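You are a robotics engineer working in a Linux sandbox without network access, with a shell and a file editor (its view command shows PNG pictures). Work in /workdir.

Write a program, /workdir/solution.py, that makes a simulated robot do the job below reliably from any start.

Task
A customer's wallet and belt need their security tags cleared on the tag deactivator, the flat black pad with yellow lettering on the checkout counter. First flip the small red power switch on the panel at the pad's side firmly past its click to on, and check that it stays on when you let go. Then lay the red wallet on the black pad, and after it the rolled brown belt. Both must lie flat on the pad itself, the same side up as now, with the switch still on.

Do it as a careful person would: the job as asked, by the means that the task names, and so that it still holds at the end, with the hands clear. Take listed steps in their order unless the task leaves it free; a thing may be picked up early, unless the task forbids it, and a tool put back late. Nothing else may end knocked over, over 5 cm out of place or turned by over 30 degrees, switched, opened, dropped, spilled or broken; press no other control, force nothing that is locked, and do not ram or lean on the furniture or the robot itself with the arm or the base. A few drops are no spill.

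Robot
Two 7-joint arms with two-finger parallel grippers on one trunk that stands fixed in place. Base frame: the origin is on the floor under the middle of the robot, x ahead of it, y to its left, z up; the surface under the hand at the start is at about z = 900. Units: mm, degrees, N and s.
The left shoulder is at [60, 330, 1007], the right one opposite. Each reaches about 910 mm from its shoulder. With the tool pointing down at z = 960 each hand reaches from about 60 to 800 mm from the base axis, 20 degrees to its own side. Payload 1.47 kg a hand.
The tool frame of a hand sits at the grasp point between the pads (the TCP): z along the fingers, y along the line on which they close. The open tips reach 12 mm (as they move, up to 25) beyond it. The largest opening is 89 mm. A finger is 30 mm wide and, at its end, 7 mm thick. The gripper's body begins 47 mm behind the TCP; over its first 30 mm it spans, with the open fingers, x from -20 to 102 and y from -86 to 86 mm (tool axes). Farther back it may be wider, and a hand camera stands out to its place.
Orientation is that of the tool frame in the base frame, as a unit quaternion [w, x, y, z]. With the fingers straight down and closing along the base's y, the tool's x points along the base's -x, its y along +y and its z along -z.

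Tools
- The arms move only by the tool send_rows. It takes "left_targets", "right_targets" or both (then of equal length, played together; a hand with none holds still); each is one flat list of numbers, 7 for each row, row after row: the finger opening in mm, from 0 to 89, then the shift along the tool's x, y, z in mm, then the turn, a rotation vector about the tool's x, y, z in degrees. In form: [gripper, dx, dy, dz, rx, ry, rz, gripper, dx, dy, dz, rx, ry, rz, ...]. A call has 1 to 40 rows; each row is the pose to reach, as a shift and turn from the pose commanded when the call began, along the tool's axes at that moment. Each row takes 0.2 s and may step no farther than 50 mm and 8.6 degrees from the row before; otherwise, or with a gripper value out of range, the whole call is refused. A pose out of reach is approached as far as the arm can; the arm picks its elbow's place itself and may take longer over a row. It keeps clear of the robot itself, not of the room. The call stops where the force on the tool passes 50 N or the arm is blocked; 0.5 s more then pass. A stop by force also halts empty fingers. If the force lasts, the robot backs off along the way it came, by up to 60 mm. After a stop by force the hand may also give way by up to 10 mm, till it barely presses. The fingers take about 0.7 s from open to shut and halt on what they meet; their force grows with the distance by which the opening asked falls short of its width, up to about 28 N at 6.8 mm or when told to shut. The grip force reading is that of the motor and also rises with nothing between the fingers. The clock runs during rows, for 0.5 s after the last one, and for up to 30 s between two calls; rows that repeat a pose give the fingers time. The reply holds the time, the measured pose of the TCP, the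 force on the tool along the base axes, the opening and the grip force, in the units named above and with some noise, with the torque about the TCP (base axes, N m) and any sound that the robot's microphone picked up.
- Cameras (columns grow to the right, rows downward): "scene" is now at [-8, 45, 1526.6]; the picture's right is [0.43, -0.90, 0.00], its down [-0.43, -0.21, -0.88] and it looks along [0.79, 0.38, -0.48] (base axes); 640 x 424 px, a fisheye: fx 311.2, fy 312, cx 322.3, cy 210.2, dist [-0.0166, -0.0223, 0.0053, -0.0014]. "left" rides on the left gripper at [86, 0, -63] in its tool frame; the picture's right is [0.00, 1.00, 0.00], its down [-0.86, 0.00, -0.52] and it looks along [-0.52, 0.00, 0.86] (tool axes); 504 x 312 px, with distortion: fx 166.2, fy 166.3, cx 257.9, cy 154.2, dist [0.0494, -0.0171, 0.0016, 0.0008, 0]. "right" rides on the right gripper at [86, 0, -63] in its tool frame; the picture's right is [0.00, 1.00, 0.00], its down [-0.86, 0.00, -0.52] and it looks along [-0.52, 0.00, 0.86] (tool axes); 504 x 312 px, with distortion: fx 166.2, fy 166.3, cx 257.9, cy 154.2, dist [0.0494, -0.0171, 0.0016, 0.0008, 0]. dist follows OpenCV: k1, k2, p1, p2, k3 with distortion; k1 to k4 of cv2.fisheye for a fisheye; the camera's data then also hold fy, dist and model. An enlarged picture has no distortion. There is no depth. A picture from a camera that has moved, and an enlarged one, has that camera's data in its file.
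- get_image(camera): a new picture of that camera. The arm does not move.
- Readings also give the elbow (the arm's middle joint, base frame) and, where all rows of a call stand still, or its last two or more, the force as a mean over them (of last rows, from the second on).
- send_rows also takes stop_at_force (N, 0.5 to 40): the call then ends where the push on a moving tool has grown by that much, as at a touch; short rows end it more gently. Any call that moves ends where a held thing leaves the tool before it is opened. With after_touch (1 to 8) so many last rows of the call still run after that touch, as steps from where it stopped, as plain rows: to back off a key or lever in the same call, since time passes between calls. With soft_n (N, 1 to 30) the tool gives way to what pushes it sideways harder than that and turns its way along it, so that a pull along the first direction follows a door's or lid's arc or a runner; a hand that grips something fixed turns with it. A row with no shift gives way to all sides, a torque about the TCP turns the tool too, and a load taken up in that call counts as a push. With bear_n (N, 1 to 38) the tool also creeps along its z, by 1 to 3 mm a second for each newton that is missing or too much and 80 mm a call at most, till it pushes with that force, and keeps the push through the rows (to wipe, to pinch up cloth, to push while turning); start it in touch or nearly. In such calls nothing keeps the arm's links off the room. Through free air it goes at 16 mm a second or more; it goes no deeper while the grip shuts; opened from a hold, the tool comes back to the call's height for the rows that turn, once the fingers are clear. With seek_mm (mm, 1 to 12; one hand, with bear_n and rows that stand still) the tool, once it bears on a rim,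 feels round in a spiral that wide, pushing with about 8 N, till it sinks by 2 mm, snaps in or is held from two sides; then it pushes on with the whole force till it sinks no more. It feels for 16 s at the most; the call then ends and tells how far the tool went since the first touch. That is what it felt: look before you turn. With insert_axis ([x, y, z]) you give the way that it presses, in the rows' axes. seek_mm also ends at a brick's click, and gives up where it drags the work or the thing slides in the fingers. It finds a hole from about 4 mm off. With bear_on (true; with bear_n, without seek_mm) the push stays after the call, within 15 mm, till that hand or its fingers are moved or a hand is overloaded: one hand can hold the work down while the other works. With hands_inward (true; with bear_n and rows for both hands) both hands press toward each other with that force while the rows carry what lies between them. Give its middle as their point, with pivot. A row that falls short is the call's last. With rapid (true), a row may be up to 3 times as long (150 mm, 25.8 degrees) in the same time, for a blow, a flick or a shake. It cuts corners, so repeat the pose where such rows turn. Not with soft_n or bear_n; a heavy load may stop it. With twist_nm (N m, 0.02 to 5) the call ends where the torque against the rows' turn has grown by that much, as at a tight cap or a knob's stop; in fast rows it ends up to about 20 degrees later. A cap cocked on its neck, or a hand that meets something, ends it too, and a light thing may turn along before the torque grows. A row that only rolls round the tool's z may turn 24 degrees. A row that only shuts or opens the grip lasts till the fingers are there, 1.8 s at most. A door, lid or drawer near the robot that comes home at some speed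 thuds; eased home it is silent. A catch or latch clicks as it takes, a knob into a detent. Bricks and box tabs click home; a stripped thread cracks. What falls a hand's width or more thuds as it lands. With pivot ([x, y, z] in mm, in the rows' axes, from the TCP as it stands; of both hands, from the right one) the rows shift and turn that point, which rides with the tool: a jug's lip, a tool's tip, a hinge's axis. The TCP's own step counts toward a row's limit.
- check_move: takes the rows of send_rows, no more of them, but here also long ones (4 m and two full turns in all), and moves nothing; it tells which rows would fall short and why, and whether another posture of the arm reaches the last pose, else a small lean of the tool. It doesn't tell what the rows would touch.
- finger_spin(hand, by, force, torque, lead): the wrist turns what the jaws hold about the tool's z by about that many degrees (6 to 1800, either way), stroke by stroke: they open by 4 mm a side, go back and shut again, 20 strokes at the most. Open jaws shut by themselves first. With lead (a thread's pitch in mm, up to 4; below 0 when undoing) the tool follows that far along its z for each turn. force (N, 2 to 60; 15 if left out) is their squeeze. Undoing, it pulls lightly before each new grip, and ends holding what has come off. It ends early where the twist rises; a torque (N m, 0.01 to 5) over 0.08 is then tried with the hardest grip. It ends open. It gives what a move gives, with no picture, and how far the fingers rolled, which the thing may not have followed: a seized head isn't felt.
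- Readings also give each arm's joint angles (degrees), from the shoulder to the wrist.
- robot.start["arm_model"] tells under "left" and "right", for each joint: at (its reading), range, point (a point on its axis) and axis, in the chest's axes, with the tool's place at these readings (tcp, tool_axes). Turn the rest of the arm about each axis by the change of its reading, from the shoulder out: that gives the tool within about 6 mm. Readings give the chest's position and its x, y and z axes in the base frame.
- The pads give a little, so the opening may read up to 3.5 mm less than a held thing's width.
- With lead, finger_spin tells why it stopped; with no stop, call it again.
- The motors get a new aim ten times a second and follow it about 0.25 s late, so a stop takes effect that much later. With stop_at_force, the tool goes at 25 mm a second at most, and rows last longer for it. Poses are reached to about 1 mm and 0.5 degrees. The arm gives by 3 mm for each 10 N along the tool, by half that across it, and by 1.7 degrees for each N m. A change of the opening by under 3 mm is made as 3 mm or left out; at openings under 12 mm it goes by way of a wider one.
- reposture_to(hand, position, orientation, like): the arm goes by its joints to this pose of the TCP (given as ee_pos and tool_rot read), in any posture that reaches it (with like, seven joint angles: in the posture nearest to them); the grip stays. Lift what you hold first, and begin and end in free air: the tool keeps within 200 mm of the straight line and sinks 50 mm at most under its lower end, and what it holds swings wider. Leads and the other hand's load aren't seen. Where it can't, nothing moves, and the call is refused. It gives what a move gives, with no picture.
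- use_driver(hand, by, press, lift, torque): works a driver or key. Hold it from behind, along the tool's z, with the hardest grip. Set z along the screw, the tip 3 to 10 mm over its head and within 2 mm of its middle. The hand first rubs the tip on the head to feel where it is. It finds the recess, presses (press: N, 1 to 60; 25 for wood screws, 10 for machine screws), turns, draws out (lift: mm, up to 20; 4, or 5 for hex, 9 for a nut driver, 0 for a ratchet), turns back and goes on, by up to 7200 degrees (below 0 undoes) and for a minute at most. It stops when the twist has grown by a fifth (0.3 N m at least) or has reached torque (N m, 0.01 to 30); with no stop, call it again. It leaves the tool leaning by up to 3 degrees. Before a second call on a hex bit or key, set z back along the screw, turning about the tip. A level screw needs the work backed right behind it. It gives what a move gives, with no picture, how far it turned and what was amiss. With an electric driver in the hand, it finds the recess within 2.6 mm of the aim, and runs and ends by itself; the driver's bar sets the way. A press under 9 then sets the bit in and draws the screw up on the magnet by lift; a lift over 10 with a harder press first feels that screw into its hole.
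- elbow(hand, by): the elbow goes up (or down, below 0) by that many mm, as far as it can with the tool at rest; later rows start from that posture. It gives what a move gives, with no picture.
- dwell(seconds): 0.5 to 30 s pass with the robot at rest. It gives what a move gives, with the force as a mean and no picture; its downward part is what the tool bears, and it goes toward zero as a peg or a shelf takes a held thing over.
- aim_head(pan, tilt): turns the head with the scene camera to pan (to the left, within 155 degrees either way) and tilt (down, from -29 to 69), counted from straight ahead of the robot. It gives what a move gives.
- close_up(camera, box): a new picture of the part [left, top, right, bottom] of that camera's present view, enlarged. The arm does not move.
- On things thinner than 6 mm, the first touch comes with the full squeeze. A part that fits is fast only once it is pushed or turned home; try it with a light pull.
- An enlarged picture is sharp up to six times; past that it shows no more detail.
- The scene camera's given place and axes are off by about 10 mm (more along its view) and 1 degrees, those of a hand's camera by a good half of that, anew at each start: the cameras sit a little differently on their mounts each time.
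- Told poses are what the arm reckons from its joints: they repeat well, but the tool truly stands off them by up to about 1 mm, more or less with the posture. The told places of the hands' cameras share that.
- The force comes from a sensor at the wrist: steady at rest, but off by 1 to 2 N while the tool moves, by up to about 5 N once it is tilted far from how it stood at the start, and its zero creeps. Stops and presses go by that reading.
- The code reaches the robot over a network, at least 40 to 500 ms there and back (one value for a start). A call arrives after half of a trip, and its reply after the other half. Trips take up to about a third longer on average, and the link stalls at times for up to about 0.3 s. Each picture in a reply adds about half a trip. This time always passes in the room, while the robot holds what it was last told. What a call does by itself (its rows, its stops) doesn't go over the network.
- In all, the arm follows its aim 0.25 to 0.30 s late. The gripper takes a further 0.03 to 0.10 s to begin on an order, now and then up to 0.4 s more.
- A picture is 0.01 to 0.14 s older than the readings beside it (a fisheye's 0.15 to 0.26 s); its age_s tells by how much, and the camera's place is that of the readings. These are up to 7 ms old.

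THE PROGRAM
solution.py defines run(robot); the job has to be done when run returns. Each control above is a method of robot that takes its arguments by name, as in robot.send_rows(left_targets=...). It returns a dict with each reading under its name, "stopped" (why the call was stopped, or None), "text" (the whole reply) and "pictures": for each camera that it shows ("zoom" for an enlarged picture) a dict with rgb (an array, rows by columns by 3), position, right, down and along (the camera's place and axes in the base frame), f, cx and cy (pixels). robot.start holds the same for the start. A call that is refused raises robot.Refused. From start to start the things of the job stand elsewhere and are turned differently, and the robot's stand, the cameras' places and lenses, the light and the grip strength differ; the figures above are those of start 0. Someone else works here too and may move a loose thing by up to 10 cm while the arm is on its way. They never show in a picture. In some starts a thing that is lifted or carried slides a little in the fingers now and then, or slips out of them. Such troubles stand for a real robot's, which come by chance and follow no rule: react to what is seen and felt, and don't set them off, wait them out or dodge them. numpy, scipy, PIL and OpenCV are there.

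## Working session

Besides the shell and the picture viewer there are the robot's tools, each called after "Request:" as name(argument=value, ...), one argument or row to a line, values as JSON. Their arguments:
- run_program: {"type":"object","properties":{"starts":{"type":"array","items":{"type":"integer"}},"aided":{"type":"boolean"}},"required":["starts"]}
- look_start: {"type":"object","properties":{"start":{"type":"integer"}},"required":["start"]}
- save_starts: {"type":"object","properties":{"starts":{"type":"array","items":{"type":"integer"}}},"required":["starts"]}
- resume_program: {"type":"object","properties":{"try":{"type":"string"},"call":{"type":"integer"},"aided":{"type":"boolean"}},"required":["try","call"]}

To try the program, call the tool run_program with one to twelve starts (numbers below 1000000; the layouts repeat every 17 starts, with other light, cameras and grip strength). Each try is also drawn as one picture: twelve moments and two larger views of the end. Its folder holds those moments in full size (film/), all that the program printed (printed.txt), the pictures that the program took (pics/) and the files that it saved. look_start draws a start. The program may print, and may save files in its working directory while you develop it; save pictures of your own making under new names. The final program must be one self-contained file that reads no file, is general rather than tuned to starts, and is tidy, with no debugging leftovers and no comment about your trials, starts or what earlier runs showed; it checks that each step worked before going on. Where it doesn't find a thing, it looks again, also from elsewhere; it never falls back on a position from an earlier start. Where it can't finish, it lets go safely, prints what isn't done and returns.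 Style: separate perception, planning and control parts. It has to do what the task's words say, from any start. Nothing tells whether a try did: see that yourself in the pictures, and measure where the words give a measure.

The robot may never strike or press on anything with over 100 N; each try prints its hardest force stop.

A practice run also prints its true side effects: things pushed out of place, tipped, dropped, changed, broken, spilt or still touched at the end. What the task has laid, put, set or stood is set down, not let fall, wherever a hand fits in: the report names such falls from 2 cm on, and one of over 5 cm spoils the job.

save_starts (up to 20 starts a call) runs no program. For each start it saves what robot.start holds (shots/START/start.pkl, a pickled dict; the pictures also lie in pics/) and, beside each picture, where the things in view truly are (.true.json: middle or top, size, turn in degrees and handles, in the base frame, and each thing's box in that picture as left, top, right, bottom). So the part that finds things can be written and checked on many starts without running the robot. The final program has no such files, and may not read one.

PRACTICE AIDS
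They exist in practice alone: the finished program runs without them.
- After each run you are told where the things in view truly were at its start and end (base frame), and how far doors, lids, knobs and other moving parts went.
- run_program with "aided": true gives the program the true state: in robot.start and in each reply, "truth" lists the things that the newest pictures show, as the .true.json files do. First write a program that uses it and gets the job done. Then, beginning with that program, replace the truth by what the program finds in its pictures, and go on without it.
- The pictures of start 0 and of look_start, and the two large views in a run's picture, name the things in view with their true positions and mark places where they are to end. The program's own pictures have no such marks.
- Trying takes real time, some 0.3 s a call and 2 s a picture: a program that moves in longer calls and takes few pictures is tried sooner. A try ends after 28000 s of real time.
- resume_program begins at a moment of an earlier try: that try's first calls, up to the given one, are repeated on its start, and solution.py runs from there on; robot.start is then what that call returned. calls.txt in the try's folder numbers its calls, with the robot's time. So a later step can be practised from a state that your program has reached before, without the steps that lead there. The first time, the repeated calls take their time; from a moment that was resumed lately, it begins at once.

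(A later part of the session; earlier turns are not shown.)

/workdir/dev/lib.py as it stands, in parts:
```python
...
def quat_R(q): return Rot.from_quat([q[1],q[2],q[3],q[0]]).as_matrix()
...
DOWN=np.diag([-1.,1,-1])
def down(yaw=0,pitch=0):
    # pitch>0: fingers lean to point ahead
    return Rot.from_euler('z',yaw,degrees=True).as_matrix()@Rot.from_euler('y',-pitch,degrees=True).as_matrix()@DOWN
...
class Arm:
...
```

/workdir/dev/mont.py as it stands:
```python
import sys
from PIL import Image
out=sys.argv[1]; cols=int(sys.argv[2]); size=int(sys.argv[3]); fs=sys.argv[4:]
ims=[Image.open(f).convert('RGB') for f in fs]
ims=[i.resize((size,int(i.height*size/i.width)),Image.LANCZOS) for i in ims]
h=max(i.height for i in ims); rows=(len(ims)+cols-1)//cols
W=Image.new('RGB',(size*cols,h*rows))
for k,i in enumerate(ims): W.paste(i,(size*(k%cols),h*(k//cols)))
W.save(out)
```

Request:
run_program(
  starts=[0,2],
  aided=true,
)

```text
start 0: the program ran to its end; ended at 36 s after 22 calls; force stops 1, the hardest at 51 N; side effects: sale wallet is still touched; picture: runs/006_start0/film.png
truly, at the start (base frame, mm): tag deactivator power switch middle [704.0, -95.0, 964.0], turned to -25.0 degrees (shut -25.0, open 25.0); tagged wallet middle [494.0, 107.0, 909.0], turned 52.0 degrees; tag deactivator pad top [760.0, 80.0, 922.0], turned -90.0 degrees; tagged belt middle [461.0, -39.0, 917.0], turned 164.0 degrees; priced polish tin middle [550.0, 245.0, 912.0], turned -90.0 degrees
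truly, at the end (base frame, mm): tagged wallet middle [437.0, 106.0, 909.0], turned 52.0 degrees; tag deactivator pad top [760.0, 80.0, 922.0], turned -90.0 degrees; tagged belt middle [461.0, -39.0, 917.0], turned 164.0 degrees; priced polish tin middle [550.0, 245.0, 912.0], turned -90.0 degrees; cash register clear key middle [517.0, -610.0, 1057.0], slid to -0.0 (shut 0.0, open 5.0); cash register drawer middle [424.0, -700.0, 931.0], slid to 0.0 (shut 0.0, open 260.0)
truly, parts that move: tag deactivator power switch turns from -25 (shut) to 25 (open) degrees: -25 at the start, -25 to -25 on the way, -25 at the end; cash register clear key slides from 0 (shut) to 5 (open) mm: -0 at the start, -0 to -0 on the way, -0 at the end; cash register drawer slides from 0 (shut) to 260 (open) mm: 0 at the start, 0 to 0 on the way, 0 at the end
 [0.4, 0.2, -0.2] open 88.7 0.1 None [49.4, -5.5, -18.0, 127.5, -2.0, 57.6, -95.5] t 9.3
{'name': 'tagged wallet', 'centre': [432.0, 108.0, 909.0], 'size': [113.0, 90.0, 19.0], 'yaw': 52.0, 'tilt': 0, 'foot_top_z': [900.0, 919.0]}
left to [432. 108. 934.] at [431.8 108.2 934.1] F [0.0, 0.2, -0.2] open 88.7 0.1 None [49.3, -5.1, -18.1, 128.0, -1.8, 56.8, -95.6] t 11.2
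left to [432. 108. 931.] at [432.1 107.7 930.8] F [0.0, 0.1, -0.1] open 88.7 0.1 None [49.3, -4.8, -18.1, 128.2, -1.7, 56.2, -95.7] t 13.0
[-0.02, -0.01, 0.0]
left to [432. 108. 929.] at [432.5 107.5 929.8] F [-0.4, 0.3, 2.4] open 88.7 0.4 None [49.2, -4.6, -18.1, 128.2, -1.6, 56.1, -95.8] t 14.7
[-0.02, -0.03, -0.01]
left to [432. 108. 927.] at [432.4 107.7 928.9] F [0.5, -0.3, 4.2] open 89.2 0.2 None [49.2, -4.7, -18.1, 128.5, -1.7, 55.7, -95.8] t 16.3
[-0.02, -0.01, -0.03]
left to [432. 108. 925.] at [433.1 107.2 928.9] F [0.0, -0.2, 6.8] open 89.6 1.3 None [49.2, -4.6, -18.1, 128.5, -1.6, 55.5, -95.8] t 17.9
[-0.01, -0.03, 0.0]
left to [432. 108. 922.] at [433.2 107.5 927.5] F [-1.4, 0.6, 15.9] open 89.9 2.4 None [49.1, -4.7, -18.0, 128.9, -1.6, 54.9, -95.8] t 20.8
[0.06, 0.01, -0.01]
left to [432. 108. 918.] at [432.9 107.6 926.8] F [-4.8, 4.1, 31.2] open 90.4 3.2 None [49.0, -4.5, -17.9, 128.9, -1.6, 54.9, -95.9] t 24.0
[0.24, 0.31, -0.04]
left to [432. 108. 915.] at [433.8 107.9 927.3] F [-1.1, 0.7, 4.7] open 89.9 2.2 stopped in row 12 (left hand): the force on the tool passed its limit at 51 N (the readings are from after the stop); the commanded pose is now the measured one [48.6, -4.7, -17.6, 129.0, -1.6, 54.7, -95.9] t 27.1
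[-0.09, -0.13, -0.02]
{'name': 'tagged wallet', 'centre': [434.0, 108.0, 909.0], 'size': [113.0, 90.0, 19.0], 'yaw': 52.0, 'tilt': 0, 'foot_top_z': [900.0, 919.0]}
left to [433.8 107.9 952.3] at [433.7 107.4 937.3] F [0.1, 0.0, -0.1] open 88.7 0.0 stopped in row 3 (left hand): the held thing left the tool; the commanded pose is now the measured one [48.5, -5.4, -17.4, 127.9, -1.8, 56.6, -95.7] t 28.8
{'name': 'tagged wallet', 'centre': [435.0, 107.0, 909.0], 'size': [113.0, 90.0, 19.0], 'yaw': 52.0, 'tilt': 0, 'foot_top_z': [900.0, 919.0]}
[0.0, -0.1, -0.2] [0.01, 0.0, 0.0] 88.7 0.1
left to [433.7 107.4 913.3] at [436.3 105.9 927.8] F [-4.9, 2.7, 22.9] open 89.6 1.2 None [48.3, -4.2, -17.3, 128.4, -1.3, 54.6, -96.1] t 35.0
{'name': 'tagged wallet', 'centre': [437.0, 106.0, 908.0], 'size': [113.0, 90.0, 19.0], 'yaw': 52.0, 'tilt': 0, 'foot_top_z': [899.0, 918.0]}

start 2: the program ran to its end; ended at 32 s after 21 calls; force stops 0; side effects: sale wallet is still touched; picture: runs/006_start2/film.png
truly, at the start (base frame, mm): tag deactivator power switch middle [754.0, -95.0, 964.0], turned to -25.0 degrees (shut -25.0, open 25.0); tagged wallet middle [356.0, 222.0, 909.0], turned 73.0 degrees; tag deactivator pad top [810.0, 80.0, 922.0], turned -90.0 degrees; tagged belt middle [354.0, 69.0, 917.0], turned -133.0 degrees; cash register clear key middle [567.0, -610.0, 1057.0], slid to -0.0 (shut 0.0, open 5.0); cash register drawer middle [474.0, -700.0, 931.0], slid to 0.0 (shut 0.0, open 260.0); cash register cash key middle [567.0, -790.0, 1057.0], slid to -0.0 (shut 0.0, open 5.0); priced polish tin middle [568.0, 220.0, 912.0], turned -90.0 degrees
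truly, at the end (base frame, mm): tagged wallet middle [356.0, 221.0, 908.0], turned 73.0 degrees; tag deactivator pad top [810.0, 80.0, 922.0], turned -90.0 degrees; tagged belt middle [354.0, 69.0, 917.0], turned -133.0 degrees; priced polish tin middle [568.0, 220.0, 912.0], turned -90.0 degrees; cash register clear key middle [567.0, -610.0, 1057.0], slid to -0.0 (shut 0.0, open 5.0)
truly, parts that move: tag deactivator power switch turns from -25 (shut) to 25 (open) degrees: -25 at the start, -25 to -25 on the way, -25 at the end; cash register clear key slides from 0 (shut) to 5 (open) mm: -0 at the start, -0 to -0 on the way, -0 at the end; cash register drawer slides from 0 (shut) to 260 (open) mm: 0 at the start, 0 to 0 on the way, 0 at the end; cash register cash key slides from 0 (shut) to 5 (open) mm: -0 at the start, -0 to -0 on the way, -0 at the end
22.1 949.3] F [-0.3, 0.0, -0.6] open 88.8 0.0 None [55.3, -34.8, -31.3, 146.7, -18.9, 65.7, -70.2] t 7.7
{'name': 'tagged wallet', 'centre': [356.0, 222.0, 909.0], 'size': [113.0, 90.0, 19.0], 'yaw': 73.0, 'tilt': 0, 'foot_top_z': [900.0, 919.0]}
left to [356. 222. 940.] at [355.4 222.1 939.9] F [-0.1, -0.1, -0.4] open 88.8 0.1 None [55.2, -34.2, -31.7, 147.9, -19.2, 63.8, -70.2] t 9.0
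{'name': 'tagged wallet', 'centre': [356.0, 222.0, 909.0], 'size': [113.0, 90.0, 19.0], 'yaw': 73.0, 'tilt': 0, 'foot_top_z': [900.0, 919.0]}
left to [356. 222. 934.] at [355.8 221.8 934.3] F [0.0, 0.1, 0.0] open 88.8 0.1 None [55.1, -33.8, -32.0, 148.5, -19.3, 62.7, -70.3] t 10.7
left to [356. 222. 931.] at [355.9 221.6 931. ] F [-0.1, 0.0, 0.1] open 88.8 0.1 None [55.1, -33.4, -32.2, 148.9, -19.4, 62.0, -70.3] t 12.5
[-0.01, 0.0, 0.01]
left to [356. 222. 929.] at [356.4 222.2 929.8] F [-0.4, -0.4, 2.7] open 88.8 0.0 None [55.1, -33.4, -32.4, 149.0, -19.5, 61.8, -70.4] t 14.0
[-0.04, -0.06, -0.02]
left to [356. 222. 927.] at [356.6 222.  929.6] F [0.4, 0.9, 4.9] open 89.3 0.2 None [54.9, -33.7, -32.2, 149.4, -19.8, 61.2, -70.2] t 15.6
[-0.01, -0.08, -0.01]
left to [356. 222. 925.] at [356.6 221.7 929.5] F [-0.6, 1.5, 9.9] open 89.3 0.8 None [55.0, -33.3, -32.3, 149.2, -19.5, 61.4, -70.4] t 17.2
[0.07, 0.19, -0.02]
left to [356. 222. 922.] at [357.5 221.5 928.5] F [-3.2, 2.5, 21.9] open 89.9 1.9 None [55.0, -33.1, -32.4, 149.1, -19.4, 61.1, -70.5] t 20.0
[0.17, 0.44, -0.03]
left to [356. 222. 918.] at [357.6 221.2 927.4] F [-6.5, 5.2, 41.8] open 90.4 2.7 None [55.0, -32.8, -32.5, 149.2, -19.3, 60.8, -70.6] t 23.3
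[0.38, 0.79, -0.06]
{'name': 'tagged wallet', 'centre': [357.0, 221.0, 908.0], 'size': [113.0, 90.0, 19.0], 'yaw': 73.0, 'tilt': 0, 'foot_top_z': [899.0, 918.0]}
left to [357.6 221.2 952.4] at [353.2 223.1 931.6] F [0.3, -0.1, 0.0] open 88.8 0.1 stopped in row 5 (left hand): the held thing left the tool; the commanded pose is now the measured one [54.3, -34.3, -31.5, 149.5, -19.4, 62.1, -70.3] t 25.6
{'name': 'tagged wallet', 'centre': [355.0, 222.0, 909.0], 'size': [113.0, 90.0, 19.0], 'yaw': 73.0, 'tilt': 0, 'foot_top_z': [900.0, 919.0]}
[0.1, -0.1, -0.2] [0.0, 0.03, 0.01] 88.8 0.1
left to [353.2 223.1 907.6] at [356.6 221.6 927.7] F [-7.6, 5.0, 40.3] open 89.9 2.2 None [54.6, -32.6, -32.2, 149.1, -18.8, 61.1, -71.0] t 31.5
{'name': 'tagged wallet', 'centre': [356.0, 222.0, 908.0], 'size': [113.0, 90.0, 19.0], 'yaw': 73.0, 'tilt': 0, 'foot_top_z': [899.0, 918.0]}
```

```bash
cd /workdir; cat >> dev/lib.py <<'E'
def rot(axis,deg): return Rot.from_rotvec(np.radians(deg)*np.asarray(axis,float)).as_matrix()
def side_pose(c,phi,half,s,lean,pitch,zc):
    """contact edge centre at c + s*half*u, height zc"""
    u=np.array([-np.sin(np.radians(phi)),np.cos(np.radians(phi)),0]); v=np.array([u[1],-u[0],0])
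    R=rot(u,-pitch)@rot(v,-s*lean)@down(phi)
    e=np.array([c[0],c[1],zc])+s*half*u
    return e-R@np.array([0,-s*7,24.]),R
def relrow(p0,R0,p,R,g):
    return [float(g),*map(float,R0.T@(p-p0)),*map(float,Rot.from_matrix(R0.T@R).as_rotvec(degrees=True))]
def both(robot,L,Rr,pl,pr,g=0,step=40,hold=0,**kw):
    n=1
    for A,(p,R) in((L,pl),(Rr,pr)):
        r=relrow(A.p,A.R,p,R,g); n=max(n,int(np.ceil(max(np.linalg.norm(r[1:4])/step,np.linalg.norm(r[4:])/8))))
    a={}
    for A,(p,R) in((L,pl),(Rr,pr)):
        r=np.array(relrow(A.p,A.R,p,R,g))
        rows=[float(x) for k in list(range(1,n+1))+[n]*hold for x in [g,*(r[1:]*k/n)]]
        a[A.h+'_targets']=rows
    r=robot.send_rows(**a,**kw)
    for A,(p,R) in((L,pl),(Rr,pr)):
        m=np.array(r[A.h+'_ee_pos']); A.g=g; A.p=np.array(p); A.R=R
        print(A.h,'to',np.round(p,1),'at',m,'F',r[A.h+'_contact_force'],r[A.h+'_moment'],r[A.h+'_joint angles'])
        if r['stopped'] or np.linalg.norm(m-p)>3 or 'bear_n' in kw: A.p=m; A.R=quat_R(r[A.h+'_tool_rot'])
    print('  t',r['t'],r['stopped'])
    return r
E
cat > dev/e5.py <<'E'
def run(robot):
    L=Arm(robot,'left');Rr=Arm(robot,'right')
    robot.aim_head(pan=0,tilt=48)
    both(robot,L,Rr,side_pose([450,0],0,120,1,20,10,1050),side_pose([450,0],0,120,-1,20,10,1050),hold=3)
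    def chk(c,phi,half,lean,pitch,z=912):
        a={}
        for A,s in((L,1),(Rr,-1)):
            a[A.h+'_targets']=relrow(A.p,A.R,*side_pose(c,phi,half+20,s,lean,pitch,z+80),0)+relrow(A.p,A.R,*side_pose(c,phi,half,s,lean,pitch,z),0)
        r=robot.check_move(**a); print(c,phi,half,lean,pitch,'=>',{k:v for k,v in r.items() if k not in('truth',)})
    for lean in (0,10,15,20,25,30): chk([450,0],0,45,lean,10)
    for pitch in (0,10,20): chk([770,0],0,45,20,pitch,934)
    for phi in (-45,45):
        chk([313,148],phi,45,20,15); chk([548,-57],phi,45,20,15); chk([410,230],phi,45,20,15)
E
cat dev/lib.py dev/e5.py > solution.py
```

```text
(no output)
```

Request:
run_program(
  starts=[12],
  aided=true,
)

```text
start 12: the program ran to its end; ended at 9 s after 17 calls; force stops 0; side effects: none; picture: runs/007_start12/film.png
truly, at the start (base frame, mm): tagged wallet middle [409.0, 227.0, 909.0], turned -79.0 degrees; tag deactivator pad top [760.0, 80.0, 922.0], turned -90.0 degrees; tagged belt middle [580.0, 14.0, 917.0], turned -6.0 degrees; priced polish tin middle [587.0, 220.0, 912.0], turned -90.0 degrees
truly, at the end (base frame, mm): tagged wallet middle [409.0, 227.0, 909.0], turned -79.0 degrees; tag deactivator pad top [760.0, 80.0, 922.0], turned -90.0 degrees; tagged belt middle [580.0, 14.0, 917.0], turned -6.0 degrees; priced polish tin middle [587.0, 220.0, 912.0], turned -90.0 degrees
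ed': None, 'text': 'left hand would fall short: row 1, 2 (row 1: the arm is stretched; short by 53.0 mm and 1.0 degrees; no clear posture reaches the last pose from here; it does with the tool turned by [0.0, -28.0, 10.0] degrees about the base axes)\nright hand would fall short: row 1, 2 (row 1: the arm is stretched; short by 52.0 mm and 1.0 degrees; no clear posture reaches the last pose from here; it does with the tool turned by [21.0, -20.0, -7.0] degrees about the base axes)', 'left hand would fall short': 'row 1, 2 (row 1: the arm is stretched; short by 53.0 mm and 1.0 degrees; no clear posture reaches the last pose from here; it does with the tool turned by [0.0, -28.0, 10.0] degrees about the base axes)', 'right hand would fall short': 'row 1, 2 (row 1: the arm is stretched; short by 52.0 mm and 1.0 degrees; no clear posture reaches the last pose from here; it does with the tool turned by [21.0, -20.0, -7.0] degrees about the base axes)', 'pictures': {}}
[770, 0] 0 45 20 10 => {'stopped': None, 'text': 'left hand would fall short: row 1 (row 1: the arm is stretched; short by 9.0 mm and 0.0 degrees; another posture of the arm reaches the last pose)\nright hand would fall short: row 1 (row 1: the arm is stretched; short by 9.0 mm and 0.0 degrees; another posture of the arm reaches the last pose)', 'left hand would fall short': 'row 1 (row 1: the arm is stretched; short by 9.0 mm and 0.0 degrees; another posture of the arm reaches the last pose)', 'right hand would fall short': 'row 1 (row 1: the arm is stretched; short by 9.0 mm and 0.0 degrees; another posture of the arm reaches the last pose)', 'pictures': {}}
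[770, 0] 0 45 20 20 => {'stopped': None, 'text': 'every row is in reach', 'every row is in reach': '', 'pictures': {}}
[313, 148] -45 45 20 15 => {'stopped': None, 'text': 'every row is in reach', 'every row is in reach': '', 'pictures': {}}
[548, -57] -45 45 20 15 => {'stopped': None, 'text': 'every row is in reach', 'every row is in reach': '', 'pictures': {}}
[410, 230] -45 45 20 15 => {'stopped': None, 'text': 'every row is in reach', 'every row is in reach': '', 'pictures': {}}
[313, 148] 45 45 20 15 => {'stopped': None, 'text': 'every row is in reach', 'every row is in reach': '', 'pictures': {}}
[548, -57] 45 45 20 15 => {'stopped': None, 'text': 'every row is in reach', 'every row is in reach': '', 'pictures': {}}
[410, 230] 45 45 20 15 => {'stopped': None, 'text': 'every row is in reach', 'every row is in reach': '', 'pictures': {}}
```

```bash
cd /workdir; cat $(ls -d runs/* | tail -1)/printed.txt
```

```text
left to [ 446.5  134.8 1069.9] at [ 446.3  134.6 1069.8] F [0.0, -0.2, 0.0] [0.03, 0.02, 0.01] [60.5, -27.3, -33.6, 128.0, -2.2, 57.3, -153.3]
right to [ 446.5 -134.8 1069.9] at [ 446.2 -135.3 1070.3] F [-0.2, -0.1, 0.2] [0.03, -0.03, 0.0] [35.6, -22.9, -13.5, 128.0, 11.1, 57.8, -163.7]
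  t 4.2 None
[450, 0] 0 45 0 10 => {'stopped': None, 'text': 'every row is in reach', 'every row is in reach': '', 'pictures': {}}
[450, 0] 0 45 10 10 => {'stopped': None, 'text': 'every row is in reach', 'every row is in reach': '', 'pictures': {}}
[450, 0] 0 45 15 10 => {'stopped': None, 'text': 'every row is in reach', 'every row is in reach': '', 'pictures': {}}
[450, 0] 0 45 20 10 => {'stopped': None, 'text': 'every row is in reach', 'every row is in reach': '', 'pictures': {}}
[450, 0] 0 45 25 10 => {'stopped': None, 'text': 'every row is in reach', 'every row is in reach': '', 'pictures': {}}
[450, 0] 0 45 30 10 => {'stopped': None, 'text': 'every row is in reach', 'every row is in reach': '', 'pictures': {}}
[770, 0] 0 45 20 0 => {'stopped': None, 'text': 'left hand would fall short: row 1, 2 (row 1: the arm is stretched; short by 53.0 mm and 1.0 degrees; no clear posture reaches the last pose from here; it does with the tool turned by [0.0, -28.0, 10.0] degrees about the base axes)\nright hand would fall short: row 1, 2 (row 1: the arm is stretched; short by 52.0 mm and 1.0 degrees; no clear posture reaches the last pose from here; it does with the tool turned by [21.0, -20.0, -7.0] degrees about the base axes)', 'left hand would fall short': 'row 1, 2 (row 1: the arm is stretched; short by 53.0 mm and 1.0 degrees; no clear posture reaches the last pose from here; it does with the tool turned by [0.0, -28.0, 10.0] degrees about the base axes)', 'right hand would fall short': 'row 1, 2 (row 1: the arm is stretched; short by 52.0 mm and 1.0 degrees; no clear posture reaches the last pose from here; it does with the tool turned by [21.0, -20.0, -7.0] degrees about the base axes)', 'pictures': {}}
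[770, 0] 0 45 20 10 => {'stopped': None, 'text': 'left hand would fall short: row 1 (row 1: the arm is stretched; short by 9.0 mm and 0.0 degrees; another posture of the arm reaches the last pose)\nright hand would fall short: row 1 (row 1: the arm is stretched; short by 9.0 mm and 0.0 degrees; another posture of the arm reaches the last pose)', 'left hand would fall short': 'row 1 (row 1: the arm is stretched; short by 9.0 mm and 0.0 degrees; another posture of the arm reaches the last pose)', 'right hand would fall short': 'row 1 (row 1: the arm is stretched; short by 9.0 mm and 0.0 degrees; another posture of the arm reaches the last pose)', 'pictures': {}}
[770, 0] 0 45 20 20 => {'stopped': None, 'text': 'every row is in reach', 'every row is in reach': '', 'pictures': {}}
[313, 148] -45 45 20 15 => {'stopped': None, 'text': 'every row is in reach', 'every row is in reach': '', 'pictures': {}}
[548, -57] -45 45 20 15 => {'stopped': None, 'text': 'every row is in reach', 'every row is in reach': '', 'pictures': {}}
[410, 230] -45 45 20 15 => {'stopped': None, 'text': 'every row is in reach', 'every row is in reach': '', 'pictures': {}}
[313, 148] 45 45 20 15 => {'stopped': None, 'text': 'every row is in reach', 'every row is in reach': '', 'pictures': {}}
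[548, -57] 45 45 20 15 => {'stopped': None, 'text': 'every row is in reach', 'every row is in reach': '', 'pictures': {}}
[410, 230] 45 45 20 15 => {'stopped': None, 'text': 'every row is in reach', 'every row is in reach': '', 'pictures': {}}
```

```bash
cd /workdir; cat > dev/e6.py <<'E'
def truth(robot,cam,name):
    r=robot.get_image(camera=cam)
    return {t['name']:t for t in r['truth']}[name]
def run(robot):
    T={t['name']:t for t in robot.start['truth']}
    L=Arm(robot,'left');Rr=Arm(robot,'right')
    robot.aim_head(pan=10,tilt=48)
    t=T['tagged wallet']
    lean,pitch=22,15
    def poses(t,extra,z):
        phi=(t['yaw']+45)%90-45
        half=45 if abs((t['yaw']-phi+90)%180-90)<1 else 56.5
        return [side_pose(t['centre'],phi,half+extra,s,lean,pitch,z) for s in (1,-1)]
    both(robot,L,Rr,*poses(t,60,1050),hold=2)
    for z in (980,940):
        both(robot,L,Rr,*poses(t,12,z))
        t=truth(robot,'left','tagged wallet'); print(t)
    both(robot,L,Rr,*poses(t,12,940))
    both(robot,L,Rr,*poses(t,12,912),stop_at_force=5,step=5)
    both(robot,L,Rr,*poses(t,2,912),step=5)
    def carry(shift,turn=0,n=6,f=8):
        a={}
        mid=(L.p+Rr.p)/2
        for A in (L,Rr):
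            d=A.R.T@np.array(shift,float); rv=A.R.T@np.array([0,0,turn],float)
            a[A.h+'_targets']=[float(x) for k in range(1,n+1) for x in [0,*(d*k/n),*(rv*k/n)]]
        r=robot.send_rows(**a,bear_n=f,hands_inward=True,pivot=[float(x) for x in Rr.R.T@(mid-Rr.p)])
        for A in (L,Rr):
            A.p=np.array(r[A.h+'_ee_pos']);A.R=quat_R(r[A.h+'_tool_rot'])
            print(A.h,A.p,r[A.h+'_contact_force'],r[A.h+'_moment'],np.round(Rot.from_matrix(A.R@DOWN.T).as_euler('xyz',degrees=True),1))
        print('   d',np.linalg.norm(L.p-Rr.p),r['t'],r['stopped'],[k for k in r if not k.startswith(('left_','right_','chest'))])
        print(truth(robot,'left','tagged wallet'))
        return r
    r=carry([0,0,0],n=10); print(r['text'])
    carry([0,0,45])
    robot.get_image(camera='scene');robot.get_image(camera='right')
    phi=(t['yaw']+45)%90-45
    carry([50,-50,0],-phi,n=10)
    mid=(L.p+Rr.p)/2
    P=T['tag deactivator pad']['top']
    carry([P[0]-45-mid[0],P[1]-60-mid[1],0],n=20)
    robot.get_image(camera='scene');robot.get_image(camera='right')
    carry([0,0,-22])
    for A,s in ((L,1),(Rr,-1)): print(A.p)
    both(robot,L,Rr,(L.p+[0,10,0],L.R),(Rr.p-[0,10,0],Rr.R),step=3)
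    both(robot,L,Rr,(L.p+[-20,10,60],L.R),(Rr.p-[20,10,-60],Rr.R))
    print(truth(robot,'left','tagged wallet'))
E
cat dev/lib.py dev/e6.py > solution.py
```

```text
(no output)
```

Request:
run_program(
  starts=[1],
  aided=true,
)

```text
start 1: the program ran to its end; ended at 31 s after 26 calls; force stops 1, the hardest at 50 N; side effects: none; picture: runs/008_start1/film.png
truly, at the start (base frame, mm): tagged wallet middle [419.0, 215.0, 909.0], turned -1.0 degrees; tag deactivator pad top [760.0, 80.0, 922.0], turned -90.0 degrees; tagged belt middle [406.0, -25.0, 917.0], turned 123.0 degrees
truly, at the end (base frame, mm): tag deactivator power switch middle [704.0, -95.0, 964.0], turned to -25.0 degrees (shut -25.0, open 25.0); tagged wallet middle [718.0, 21.0, 931.0], turned 1.0 degrees; tag deactivator pad top [760.0, 80.0, 922.0], turned -90.0 degrees; tagged belt middle [406.0, -25.0, 917.0], turned 123.0 degrees; priced polish tin middle [550.0, 161.0, 912.0], turned -90.0 degrees
truly, parts that move: tag deactivator power switch turns from -25 (shut) to 25 (open) degrees: -25 at the start, -25 to -25 on the way, -25 at the end
', 'truth', 'pictures']
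{'name': 'tagged wallet', 'centre': [421.0, 214.0, 954.0], 'size': [113.0, 90.0, 19.0], 'yaw': 0.0, 'tilt': 2, 'foot_top_z': [943.0, 965.0]}
left [465.3 220.8 977.3] [0.3, 7.2, -0.1] [0.09, 0.04, 0.02] [-21.8 -14.6   0.2]
right [466.6 109.5 975.4] [-0.3, -7.4, -0.6] [-0.08, -0.06, 0.0] [ 21.2 -14.7  -0.1]
   d 111.32380697766315 19.5 None ['stopped', 'text', 't', "left joints allow a turn about the tool's z of", "right joints allow a turn about the tool's z of", 'head pan, tilt', 'stops so far', 'truth', 'pictures']
{'name': 'tagged wallet', 'centre': [471.0, 164.0, 954.0], 'size': [113.0, 90.0, 19.0], 'yaw': 1.0, 'tilt': 2, 'foot_top_z': [943.0, 965.0]}
left [715.4  76.4 977.9] [0.3, 7.0, -0.1] [0.1, 0.01, 0.01] [-21.3 -14.6   0.5]
right [716.9 -34.9 976.3] [-0.5, -7.2, -0.6] [-0.08, -0.05, -0.01] [ 21.1 -14.9  -0.2]
   d 111.32160616879368 24.6 None ['stopped', 'text', 't', "left joints allow a turn about the tool's z of", "right joints allow a turn about the tool's z of", 'head pan, tilt', 'stops so far', 'truth', 'pictures']
{'name': 'tagged wallet', 'centre': [721.0, 20.0, 954.0], 'size': [113.0, 90.0, 19.0], 'yaw': 1.0, 'tilt': 2, 'foot_top_z': [942.0, 965.0]}
left [716.6  75.9 955.9] [0.1, 8.2, 0.0] [0.18, -0.01, 0.04] [-21.2 -14.6   0.6]
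right [717.5 -34.7 954.6] [0.1, -8.0, 1.3] [-0.14, 0.04, 0.02] [ 21.1 -15.   -0.3]
   d 110.61130141174546 27.5 None ['stopped', 'text', 't', "left joints allow a turn about the tool's z of", "right joints allow a turn about the tool's z of", 'head pan, tilt', 'stops so far', 'truth', 'pictures']
{'name': 'tagged wallet', 'centre': [722.0, 20.0, 932.0], 'size': [113.0, 90.0, 19.0], 'yaw': 1.0, 'tilt': 1, 'foot_top_z': [922.0, 943.0]}
[716.6  75.9 955.9]
[717.5 -34.7 954.6]
left to [716.6  85.9 955.9] at [713.9  79.1 956.1] F [0.0, 1.2, -0.4] [0.04, -0.03, 0.04] [156.8, -47.7, -120.9, 81.0, -30.7, 50.1, -149.1]
right to [717.5 -44.7 954.6] at [715.9 -37.  954. ] F [3.0, 0.5, 1.2] [-0.14, 0.09, 0.19] [15.7, 35.8, 6.5, 77.1, 15.8, 47.2, -171.7]
  t 29.4 None
left to [ 693.9   89.1 1016.1] at [ 693.1   89.3 1015.8] F [-0.2, 0.0, -0.1] [-0.01, -0.04, 0.0] [151.8, -41.4, -116.0, 82.7, -26.7, 54.7, -149.7]
right to [ 695.9  -47.  1014. ] at [ 694.4  -48.  1013.5] F [-0.3, -0.2, -0.1] [0.02, -0.03, 0.01] [14.7, 28.5, 6.9, 79.1, 15.4, 52.4, -170.1]
  t 30.8 None
{'name': 'tagged wallet', 'centre': [718.0, 21.0, 931.0], 'size': [113.0, 90.0, 19.0], 'yaw': 1.0, 'tilt': 0, 'foot_top_z': [922.0, 941.0]}
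```

```bash
cd /workdir; cat $(ls -d runs/* | tail -1)/printed.txt | head -c 7000
```

```text
left to [ 416.   335.6 1069. ] at [ 415.3  335.8 1068.5] F [-0.1, -0.1, 0.0] [0.02, -0.02, 0.0] [55.7, -59.2, -47.9, 134.9, -24.1, 71.1, -162.1]
right to [ 411.8   94.6 1069. ] at [ 412.2   94.5 1068.5] F [0.1, -0.5, -0.4] [0.08, -0.01, 0.02] [44.9, -5.0, 4.3, 115.4, 5.3, 43.5, -135.8]
  t 4.2 None
left to [415.2 287.6 999. ] at [414.5 287.5 998.9] F [0.0, 0.0, 0.1] [0.0, 0.01, -0.01] [56.4, -57.1, -51.4, 147.2, -27.5, 57.2, -158.2]
right to [412.7 142.6 999. ] at [412.3 142.7 998. ] F [0.3, -0.7, 0.2] [0.07, 0.06, 0.03] [46.3, 5.1, 6.7, 115.7, 1.9, 33.0, -130.5]
  t 5.7 None
{'name': 'tagged wallet', 'centre': [419.0, 215.0, 909.0], 'size': [113.0, 90.0, 19.0], 'yaw': -1.0, 'tilt': 0, 'foot_top_z': [900.0, 919.0]}
left to [415.2 287.6 959. ] at [415.  287.9 959.1] F [-0.2, -0.2, 0.2] [0.04, -0.02, 0.01] [56.0, -55.5, -56.4, 151.7, -30.7, 50.7, -159.2]
right to [412.7 142.6 959. ] at [412.6 142.3 958.4] F [0.1, -0.6, 0.1] [0.07, 0.01, 0.03] [46.1, 7.9, 7.0, 119.2, 1.6, 26.8, -130.5]
  t 7.2 None
{'name': 'tagged wallet', 'centre': [419.0, 215.0, 909.0], 'size': [113.0, 90.0, 19.0], 'yaw': -1.0, 'tilt': 0, 'foot_top_z': [900.0, 919.0]}
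left to [415.2 287.6 959. ] at [414.9 287.8 959.2] F [-0.2, -0.2, 0.1] [0.05, -0.02, 0.02] [56.0, -55.5, -56.3, 151.7, -30.7, 50.7, -159.2]
right to [412.7 142.6 959. ] at [412.8 142.3 958.8] F [0.0, -0.5, 0.2] [0.05, 0.01, 0.02] [46.1, 7.8, 7.0, 119.2, 1.6, 26.8, -130.5]
  t 8.4 None
left to [415.2 287.6 931. ] at [414.9 287.6 931. ] F [0.0, -0.1, 0.2] [0.02, 0.0, 0.0] [56.4, -53.6, -60.5, 154.4, -33.0, 45.7, -160.0]
right to [412.7 142.6 931. ] at [412.9 142.2 931.1] F [0.1, 0.0, 0.6] [-0.03, 0.03, 0.01] [45.9, 10.2, 7.2, 121.1, 1.2, 22.5, -130.3]
  t 10.4 None
left to [415.  277.6 931. ] at [414.9 278.3 930.8] F [0.0, -0.1, 0.1] [0.01, 0.0, -0.01] [57.2, -52.8, -59.9, 154.8, -32.8, 44.7, -158.8]
right to [412.8 152.6 931. ] at [413.1 153.1 930.7] F [-0.1, -0.4, 0.2] [0.05, 0.0, 0.02] [46.6, 11.8, 7.1, 119.1, 0.0, 22.9, -128.8]
  t 11.8 None
left [415.4 273.5 931.3] [0.1, 1.4, -0.4] [0.05, -0.01, -0.01] [-21.7 -14.8  -0.8]
right [413.9 156.5 931.8] [-0.3, -1.8, -0.2] [0.02, -0.04, -0.01] [ 21.7 -14.8  -0.9]
   d 117.0106832729388 13.3 stopped in row 5 (right hand): the force on the tool passed its limit at 50 N (the readings are from after the stop); the commanded pose is now the measured one ['stopped', 'text', 't', "left joints allow a turn about the tool's z of", "right joints allow a turn about the tool's z of", 'head pan, tilt', 'stops so far', 'stopped in row 5 (right hand)', 'truth', 'pictures']
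{'name': 'tagged wallet', 'centre': [419.0, 215.0, 909.0], 'size': [113.0, 90.0, 19.0], 'yaw': -1.0, 'tilt': 0, 'foot_top_z': [900.0, 919.0]}
t: 13.3
left_ee_pos: [415.4, 273.5, 931.3]
left_tool_rot: [0.125, 0.031, 0.974, -0.188]
left_contact_force: [0.1, 1.4, -0.4]
left_mean force: [0.26, 2.68, 0.22]
left_moment: [0.05, -0.01, -0.01]
left_opening: 0.0
left_grip_force: 22.6
left_joint angles: [57.7, -52.1, -59.4, 154.8, -32.7, 44.3, -157.8]
left_elbow: [-17.1, 536.1, 1208.0]
right_ee_pos: [413.9, 156.5, 931.8]
right_tool_rot: [0.128, -0.017, 0.974, 0.186]
right_contact_force: [-0.3, -1.8, -0.2]
right_mean force: [-0.95, -3.78, 2.14]
right_moment: [0.02, -0.04, -0.01]
right_opening: 0.0
right_grip_force: 0.0
right_joint angles: [46.9, 12.3, 7.1, 118.0, -0.6, 23.7, -128.0]
right_elbow: [132.9, -242.9, 1282.0]
left joints allow a turn about the tool's z of: [40.0, -360.0]
right joints allow a turn about the tool's z of: [340.0, -50.0]
chest position: [0.0, -0.1, 1007.1]
chest axes: [[1.0, 0.0, 0.0], [0.0, 1.0, 0.0], [0.0, 0.0, 1.0]]
head pan, tilt: [10.0, 48.1]
stops so far: 1, the hardest at 50 N
stopped in row 5 (right hand): the force on the tool passed its limit at 50 N (the readings are from after the stop); the commanded pose is now the measured one
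left [416.2 270.8 977.2] [0.0, 6.0, -0.1] [0.13, -0.01, 0.03] [-21.6 -14.9  -0.7]
right [415.8 158.6 975.2] [0.1, -6.5, -0.5] [-0.09, 0.03, 0.0] [ 21.4 -14.8  -1. ]
   d 112.2185367931698 15.7 None ['stopped', 'text', 't', "left joints allow a turn about the tool's z of", "right joints allow a turn about the tool's z of", 'head pan, tilt', 'stops so far', 'truth', 'pictures']
{'name': 'tagged wallet', 'centre': [421.0, 214.0, 954.0], 'size': [113.0, 90.0, 19.0], 'yaw': 0.0, 'tilt': 2, 'foot_top_z': [943.0, 965.0]}
left [465.3 220.8 977.3] [0.3, 7.2, -0.1] [0.09, 0.04, 0.02] [-21.8 -14.6   0.2]
right [466.6 109.5 975.4] [-0.3, -7.4, -0.6] [-0.08, -0.06, 0.0] [ 21.2 -14.7  -0.1]
   d 111.32380697766315 19.5 None ['stopped', 'text', 't', "left joints allow a turn about the tool's z of", "right joints allow a turn about the tool's z of", 'head pan, tilt', 'stops so far', 'truth', 'pictures']
{'name': 'tagged wallet', 'centre': [471.0, 164.0, 954.0], 'size': [113.0, 90.0, 19.0], 'yaw': 1.0, 'tilt': 2, 'foot_top_z': [943.0, 965.0]}
left [715.4  76.4 977.9] [0.3, 7.0, -0.1] [0.1, 0.01, 0.01] [-21.3 -14.6   0.5]
right [716.9 -34.9 976.3] [-0.5, -7.2, -0.6] [-0.08, -0.05, -0.01] [ 21.1 -14.9  -0.2]
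   d 111.32160616879368 24.6 None ['stopped', 'text', 't', "left joints allow a turn about the tool's z of", "right joints allow a turn about the tool's z of", 'head pan, tilt', 'stops so far', 'truth', 'pictures']
{'name': 'tagged wallet', 'centre': [721.0, 20.0, 954.0], 'size': [113.0, 90.0, 19.0], 'yaw': 1.0, 'tilt': 2, 'foot_top_z': [942.0, 965.0]}
left [716.6  75.9 955.9] [0.1, 8.2, 0.0] [0.18, -0.01, 0.04] [-21.2 -14.6   0.6]
right [717.5 -34.7 954.6] [0.1, -8.0, 1.3] [-0.14, 0.04, 0.02] [ 21.1 -15.   -0.3]
   d 110.61130141174546 27.5 None ['stopped', 'text', 't', "left joints allow a turn about the tool's z of", "right joints allow a turn about the tool's z of", 'head pan, tilt', 'stops so far', 'truth', 'pictures']
{'name': 'tagged wallet', 'centre': [722.0, 20.0, 932.0], 'size': [113.0, 90.0, 19.0], 'yaw': 1.0, 'tilt': 1, 'foot_top_z': [922.0, 943.0]}
[716.6  75.9 955.9]
[717.5 -34.7 954.6]
left to [716.6  85.9 955.9] at [713.9  79.1 956.1] F [0.0, 1.2, -0.4] [0.04, -0.03, 0.04] [156.8, -47.7, -120.9, 81.0, -30.7, 50.1, -149.1]
right to [717.5 -44.7 954.6] at [715.9 -37.  954. ] F [3.0, 0.5, 1.2] [-0.14, 0.09, 0.19] [15.7, 35.8, 6.5, 77.1, 15.8, 47.2, -171.7]
  t 29.4 None
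left to [ 693.9   89.1 1016.1] at [ 693.1   89.3 1015.8] F [-0.2, 0.0, -0.1] [-0.01, -0.04, 0.0] [151.8, -41.4, -116.0, 82.7, -26.7, 54.7, -149.7]
right to [ 695.9  -47.  1014. ] at [ 694.4  -48.  1013.5] F [-0.3, -0.2, -0.1] [0.02, -0.03, 0.01] [14.7, 28.5, 6.9, 79.1, 15.4, 52.4, -170.1]
  t 30.8 None
{'name': 'tagged wallet', 'centre': [718.0, 21.0, 931.0], 'size': [113.0, 90.0, 19.0], 'yaw': 1.0, 'tilt': 0, 'foot_top_z': [922.0, 941.0]}
```

```bash
cd /workdir; d=runs/008_start1; ls $d/pics | grep png | tr '\n' ' '; python3 dev/mont.py pics/m.png 3 640 $(ls $d/pics/*.png | tail -12 | head -9)
```

```text
000_left.png 000_right.png 000_scene.png 005_left.png 007_left.png 013_left.png 015_left.png 016_scene.png 017_right.png 019_left.png 022_left.png 023_scene.png 024_right.png 026_left.png 030_left.png 
```

View /workdir/pics/m.png

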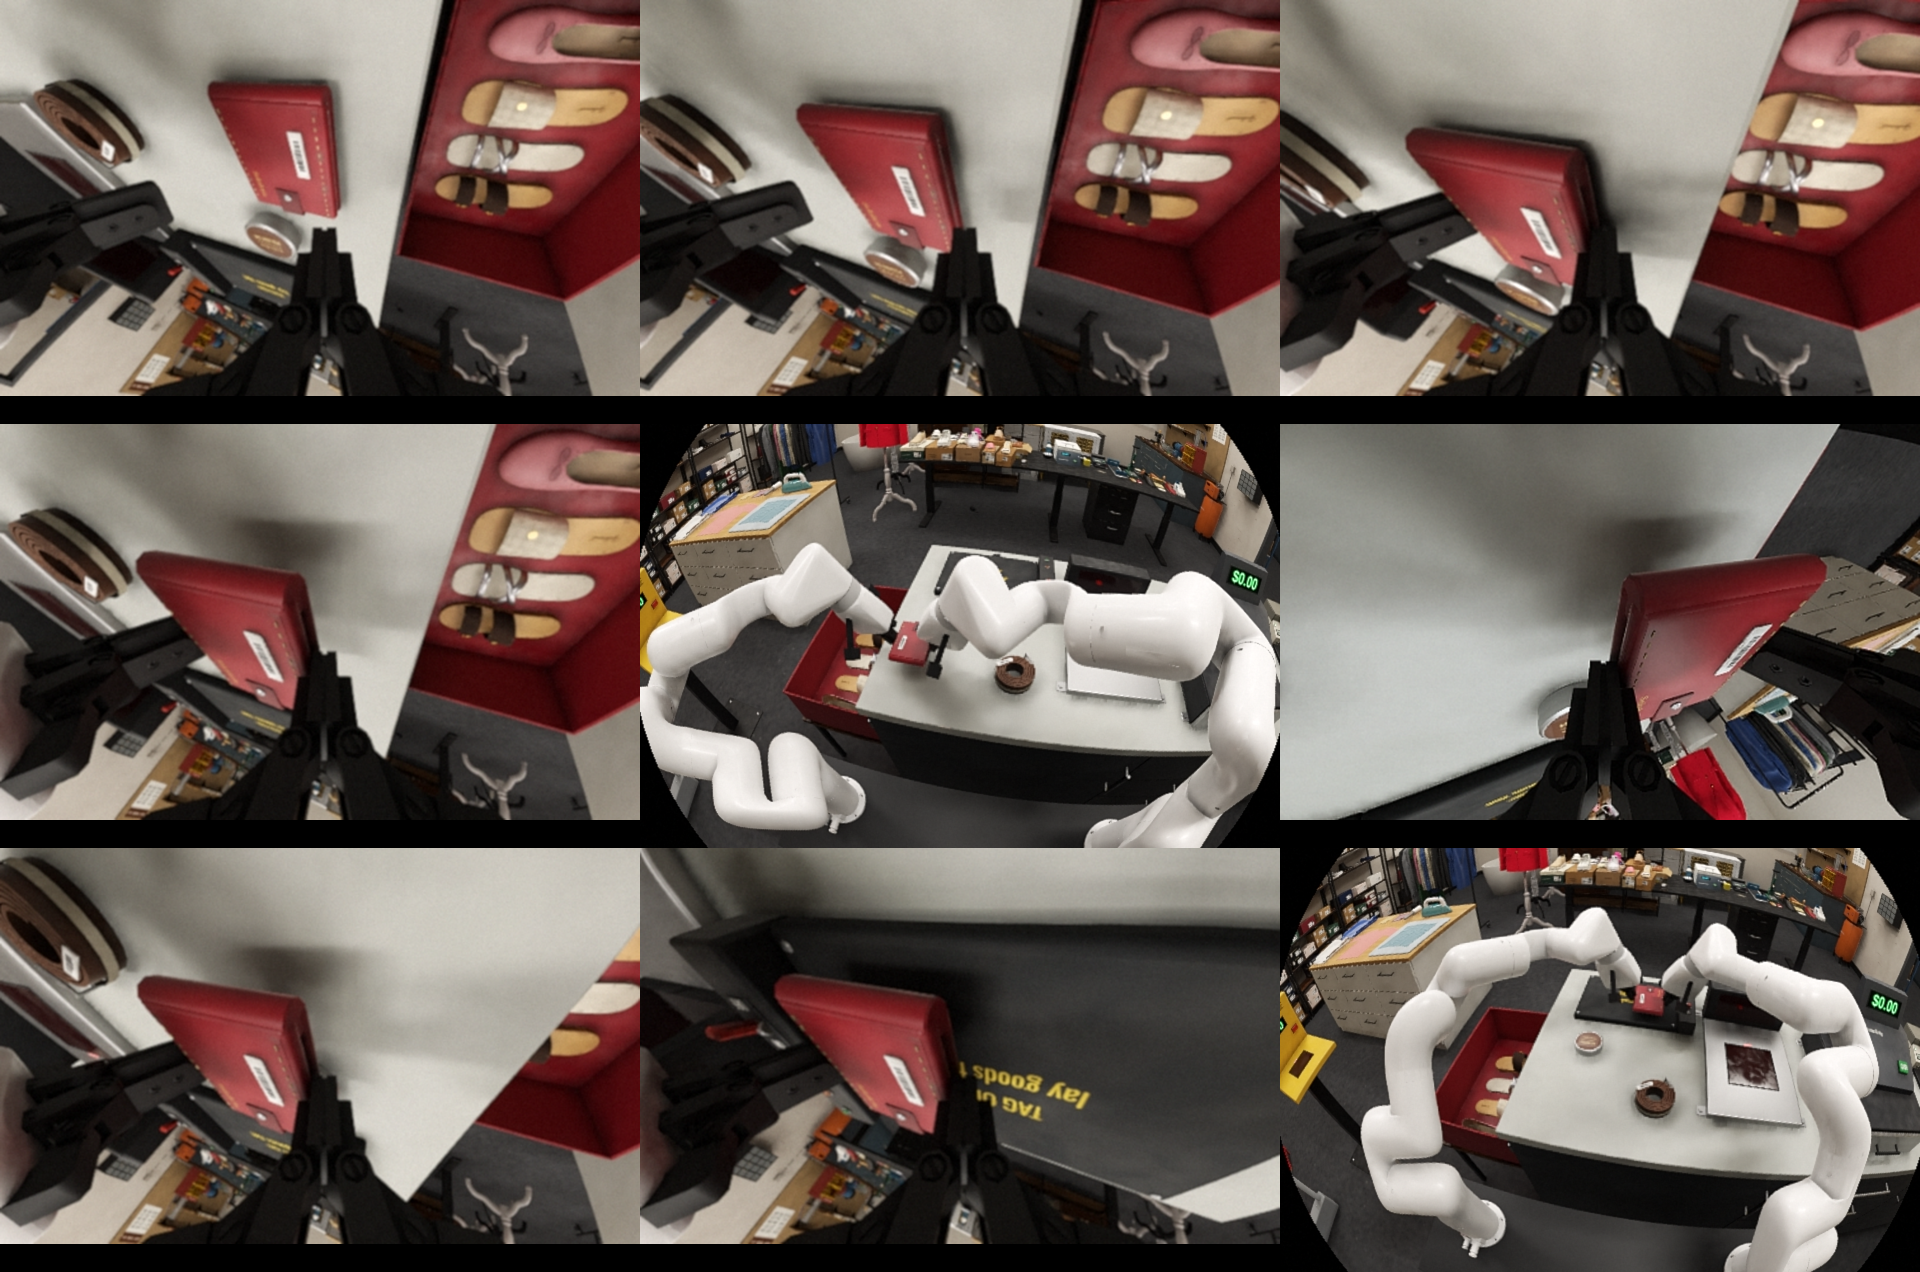

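```bash
cd /workdir; cat > dev/e7.py <<'E'
import io,contextlib
def truth(robot,cam,name):
    r=robot.get_image(camera=cam)
    return {t['name']:t for t in r['truth']}[name]
def run(robot):
    T={t['name']:t for t in robot.start['truth']}
    L=Arm(robot,'left');Rr=Arm(robot,'right')
    robot.aim_head(pan=10,tilt=48)
    t=T['tagged wallet']
    lean,pitch=22,15
    def geo(t):
        phi=(t['yaw']+45)%90-45
        return phi,(45 if abs((t['yaw']-phi+90)%180-90)<1 else 56.5)
    def go(c,phi,half,z,**kw):
        P=[side_pose(c,phi,half,s,lean,pitch,z) for s in (1,-1)]
        with contextlib.redirect_stdout(io.StringIO()):
            r=both(robot,L,Rr,*P,**kw)
        for A,(p,R) in zip((L,Rr),P):
            if not r['stopped']: A.p,A.R=p,R
        print(np.round(c[:2]),round(phi),half,z,'errL',np.round(r['left_ee_pos']-P[0][0],1),'errR',np.round(r['right_ee_pos']-P[1][0],1),'F',r['left_contact_force'],r['right_contact_force'],r['left_opening'],r['stopped'])
        return r
    phi,half=geo(t)
    go(t['centre'],phi,half+60,1050,hold=2)
    for z in (980,940,940):
        go(t['centre'],phi,half+12,z)
        t=truth(robot,'left','tagged wallet')
    print(t);c=np.array(t['centre'][:2])
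    go(c,phi,half+12,912,stop_at_force=5,step=5)
    for e in (2,0,-1,-2,-3,-4,-5,-6,-7,-8,-9,-10):
        r=go(c,phi,half+e,912,step=3,hold=1)
        if np.linalg.norm(r['left_contact_force'])>12: break
    half+=e
    go(c,phi,half,957,step=10);print(truth(robot,'left','tagged wallet'))
    P=T['tag deactivator pad']['top']; g=np.array([P[0]-45,P[1]-60]); n=8
    for k in range(1,n+1):
        go(c+(g-c)*k/n,phi*(1-k/n),half,957,step=15)
    print(truth(robot,'left','tagged wallet'))
    go(g,0,half,925,step=3,stop_at_force=3)
    print(truth(robot,'left','tagged wallet'))
    z=(L.p[2]+Rr.p[2])/2-19
    go(g,0,half+20,z,step=3)
    print(truth(robot,'left','tagged wallet'))
    go(g-[20,0],0,half+20,z+60)
    print(truth(robot,'left','tagged wallet'))
E
cat dev/lib.py dev/e7.py > solution.py
```

```text
(no output)
```

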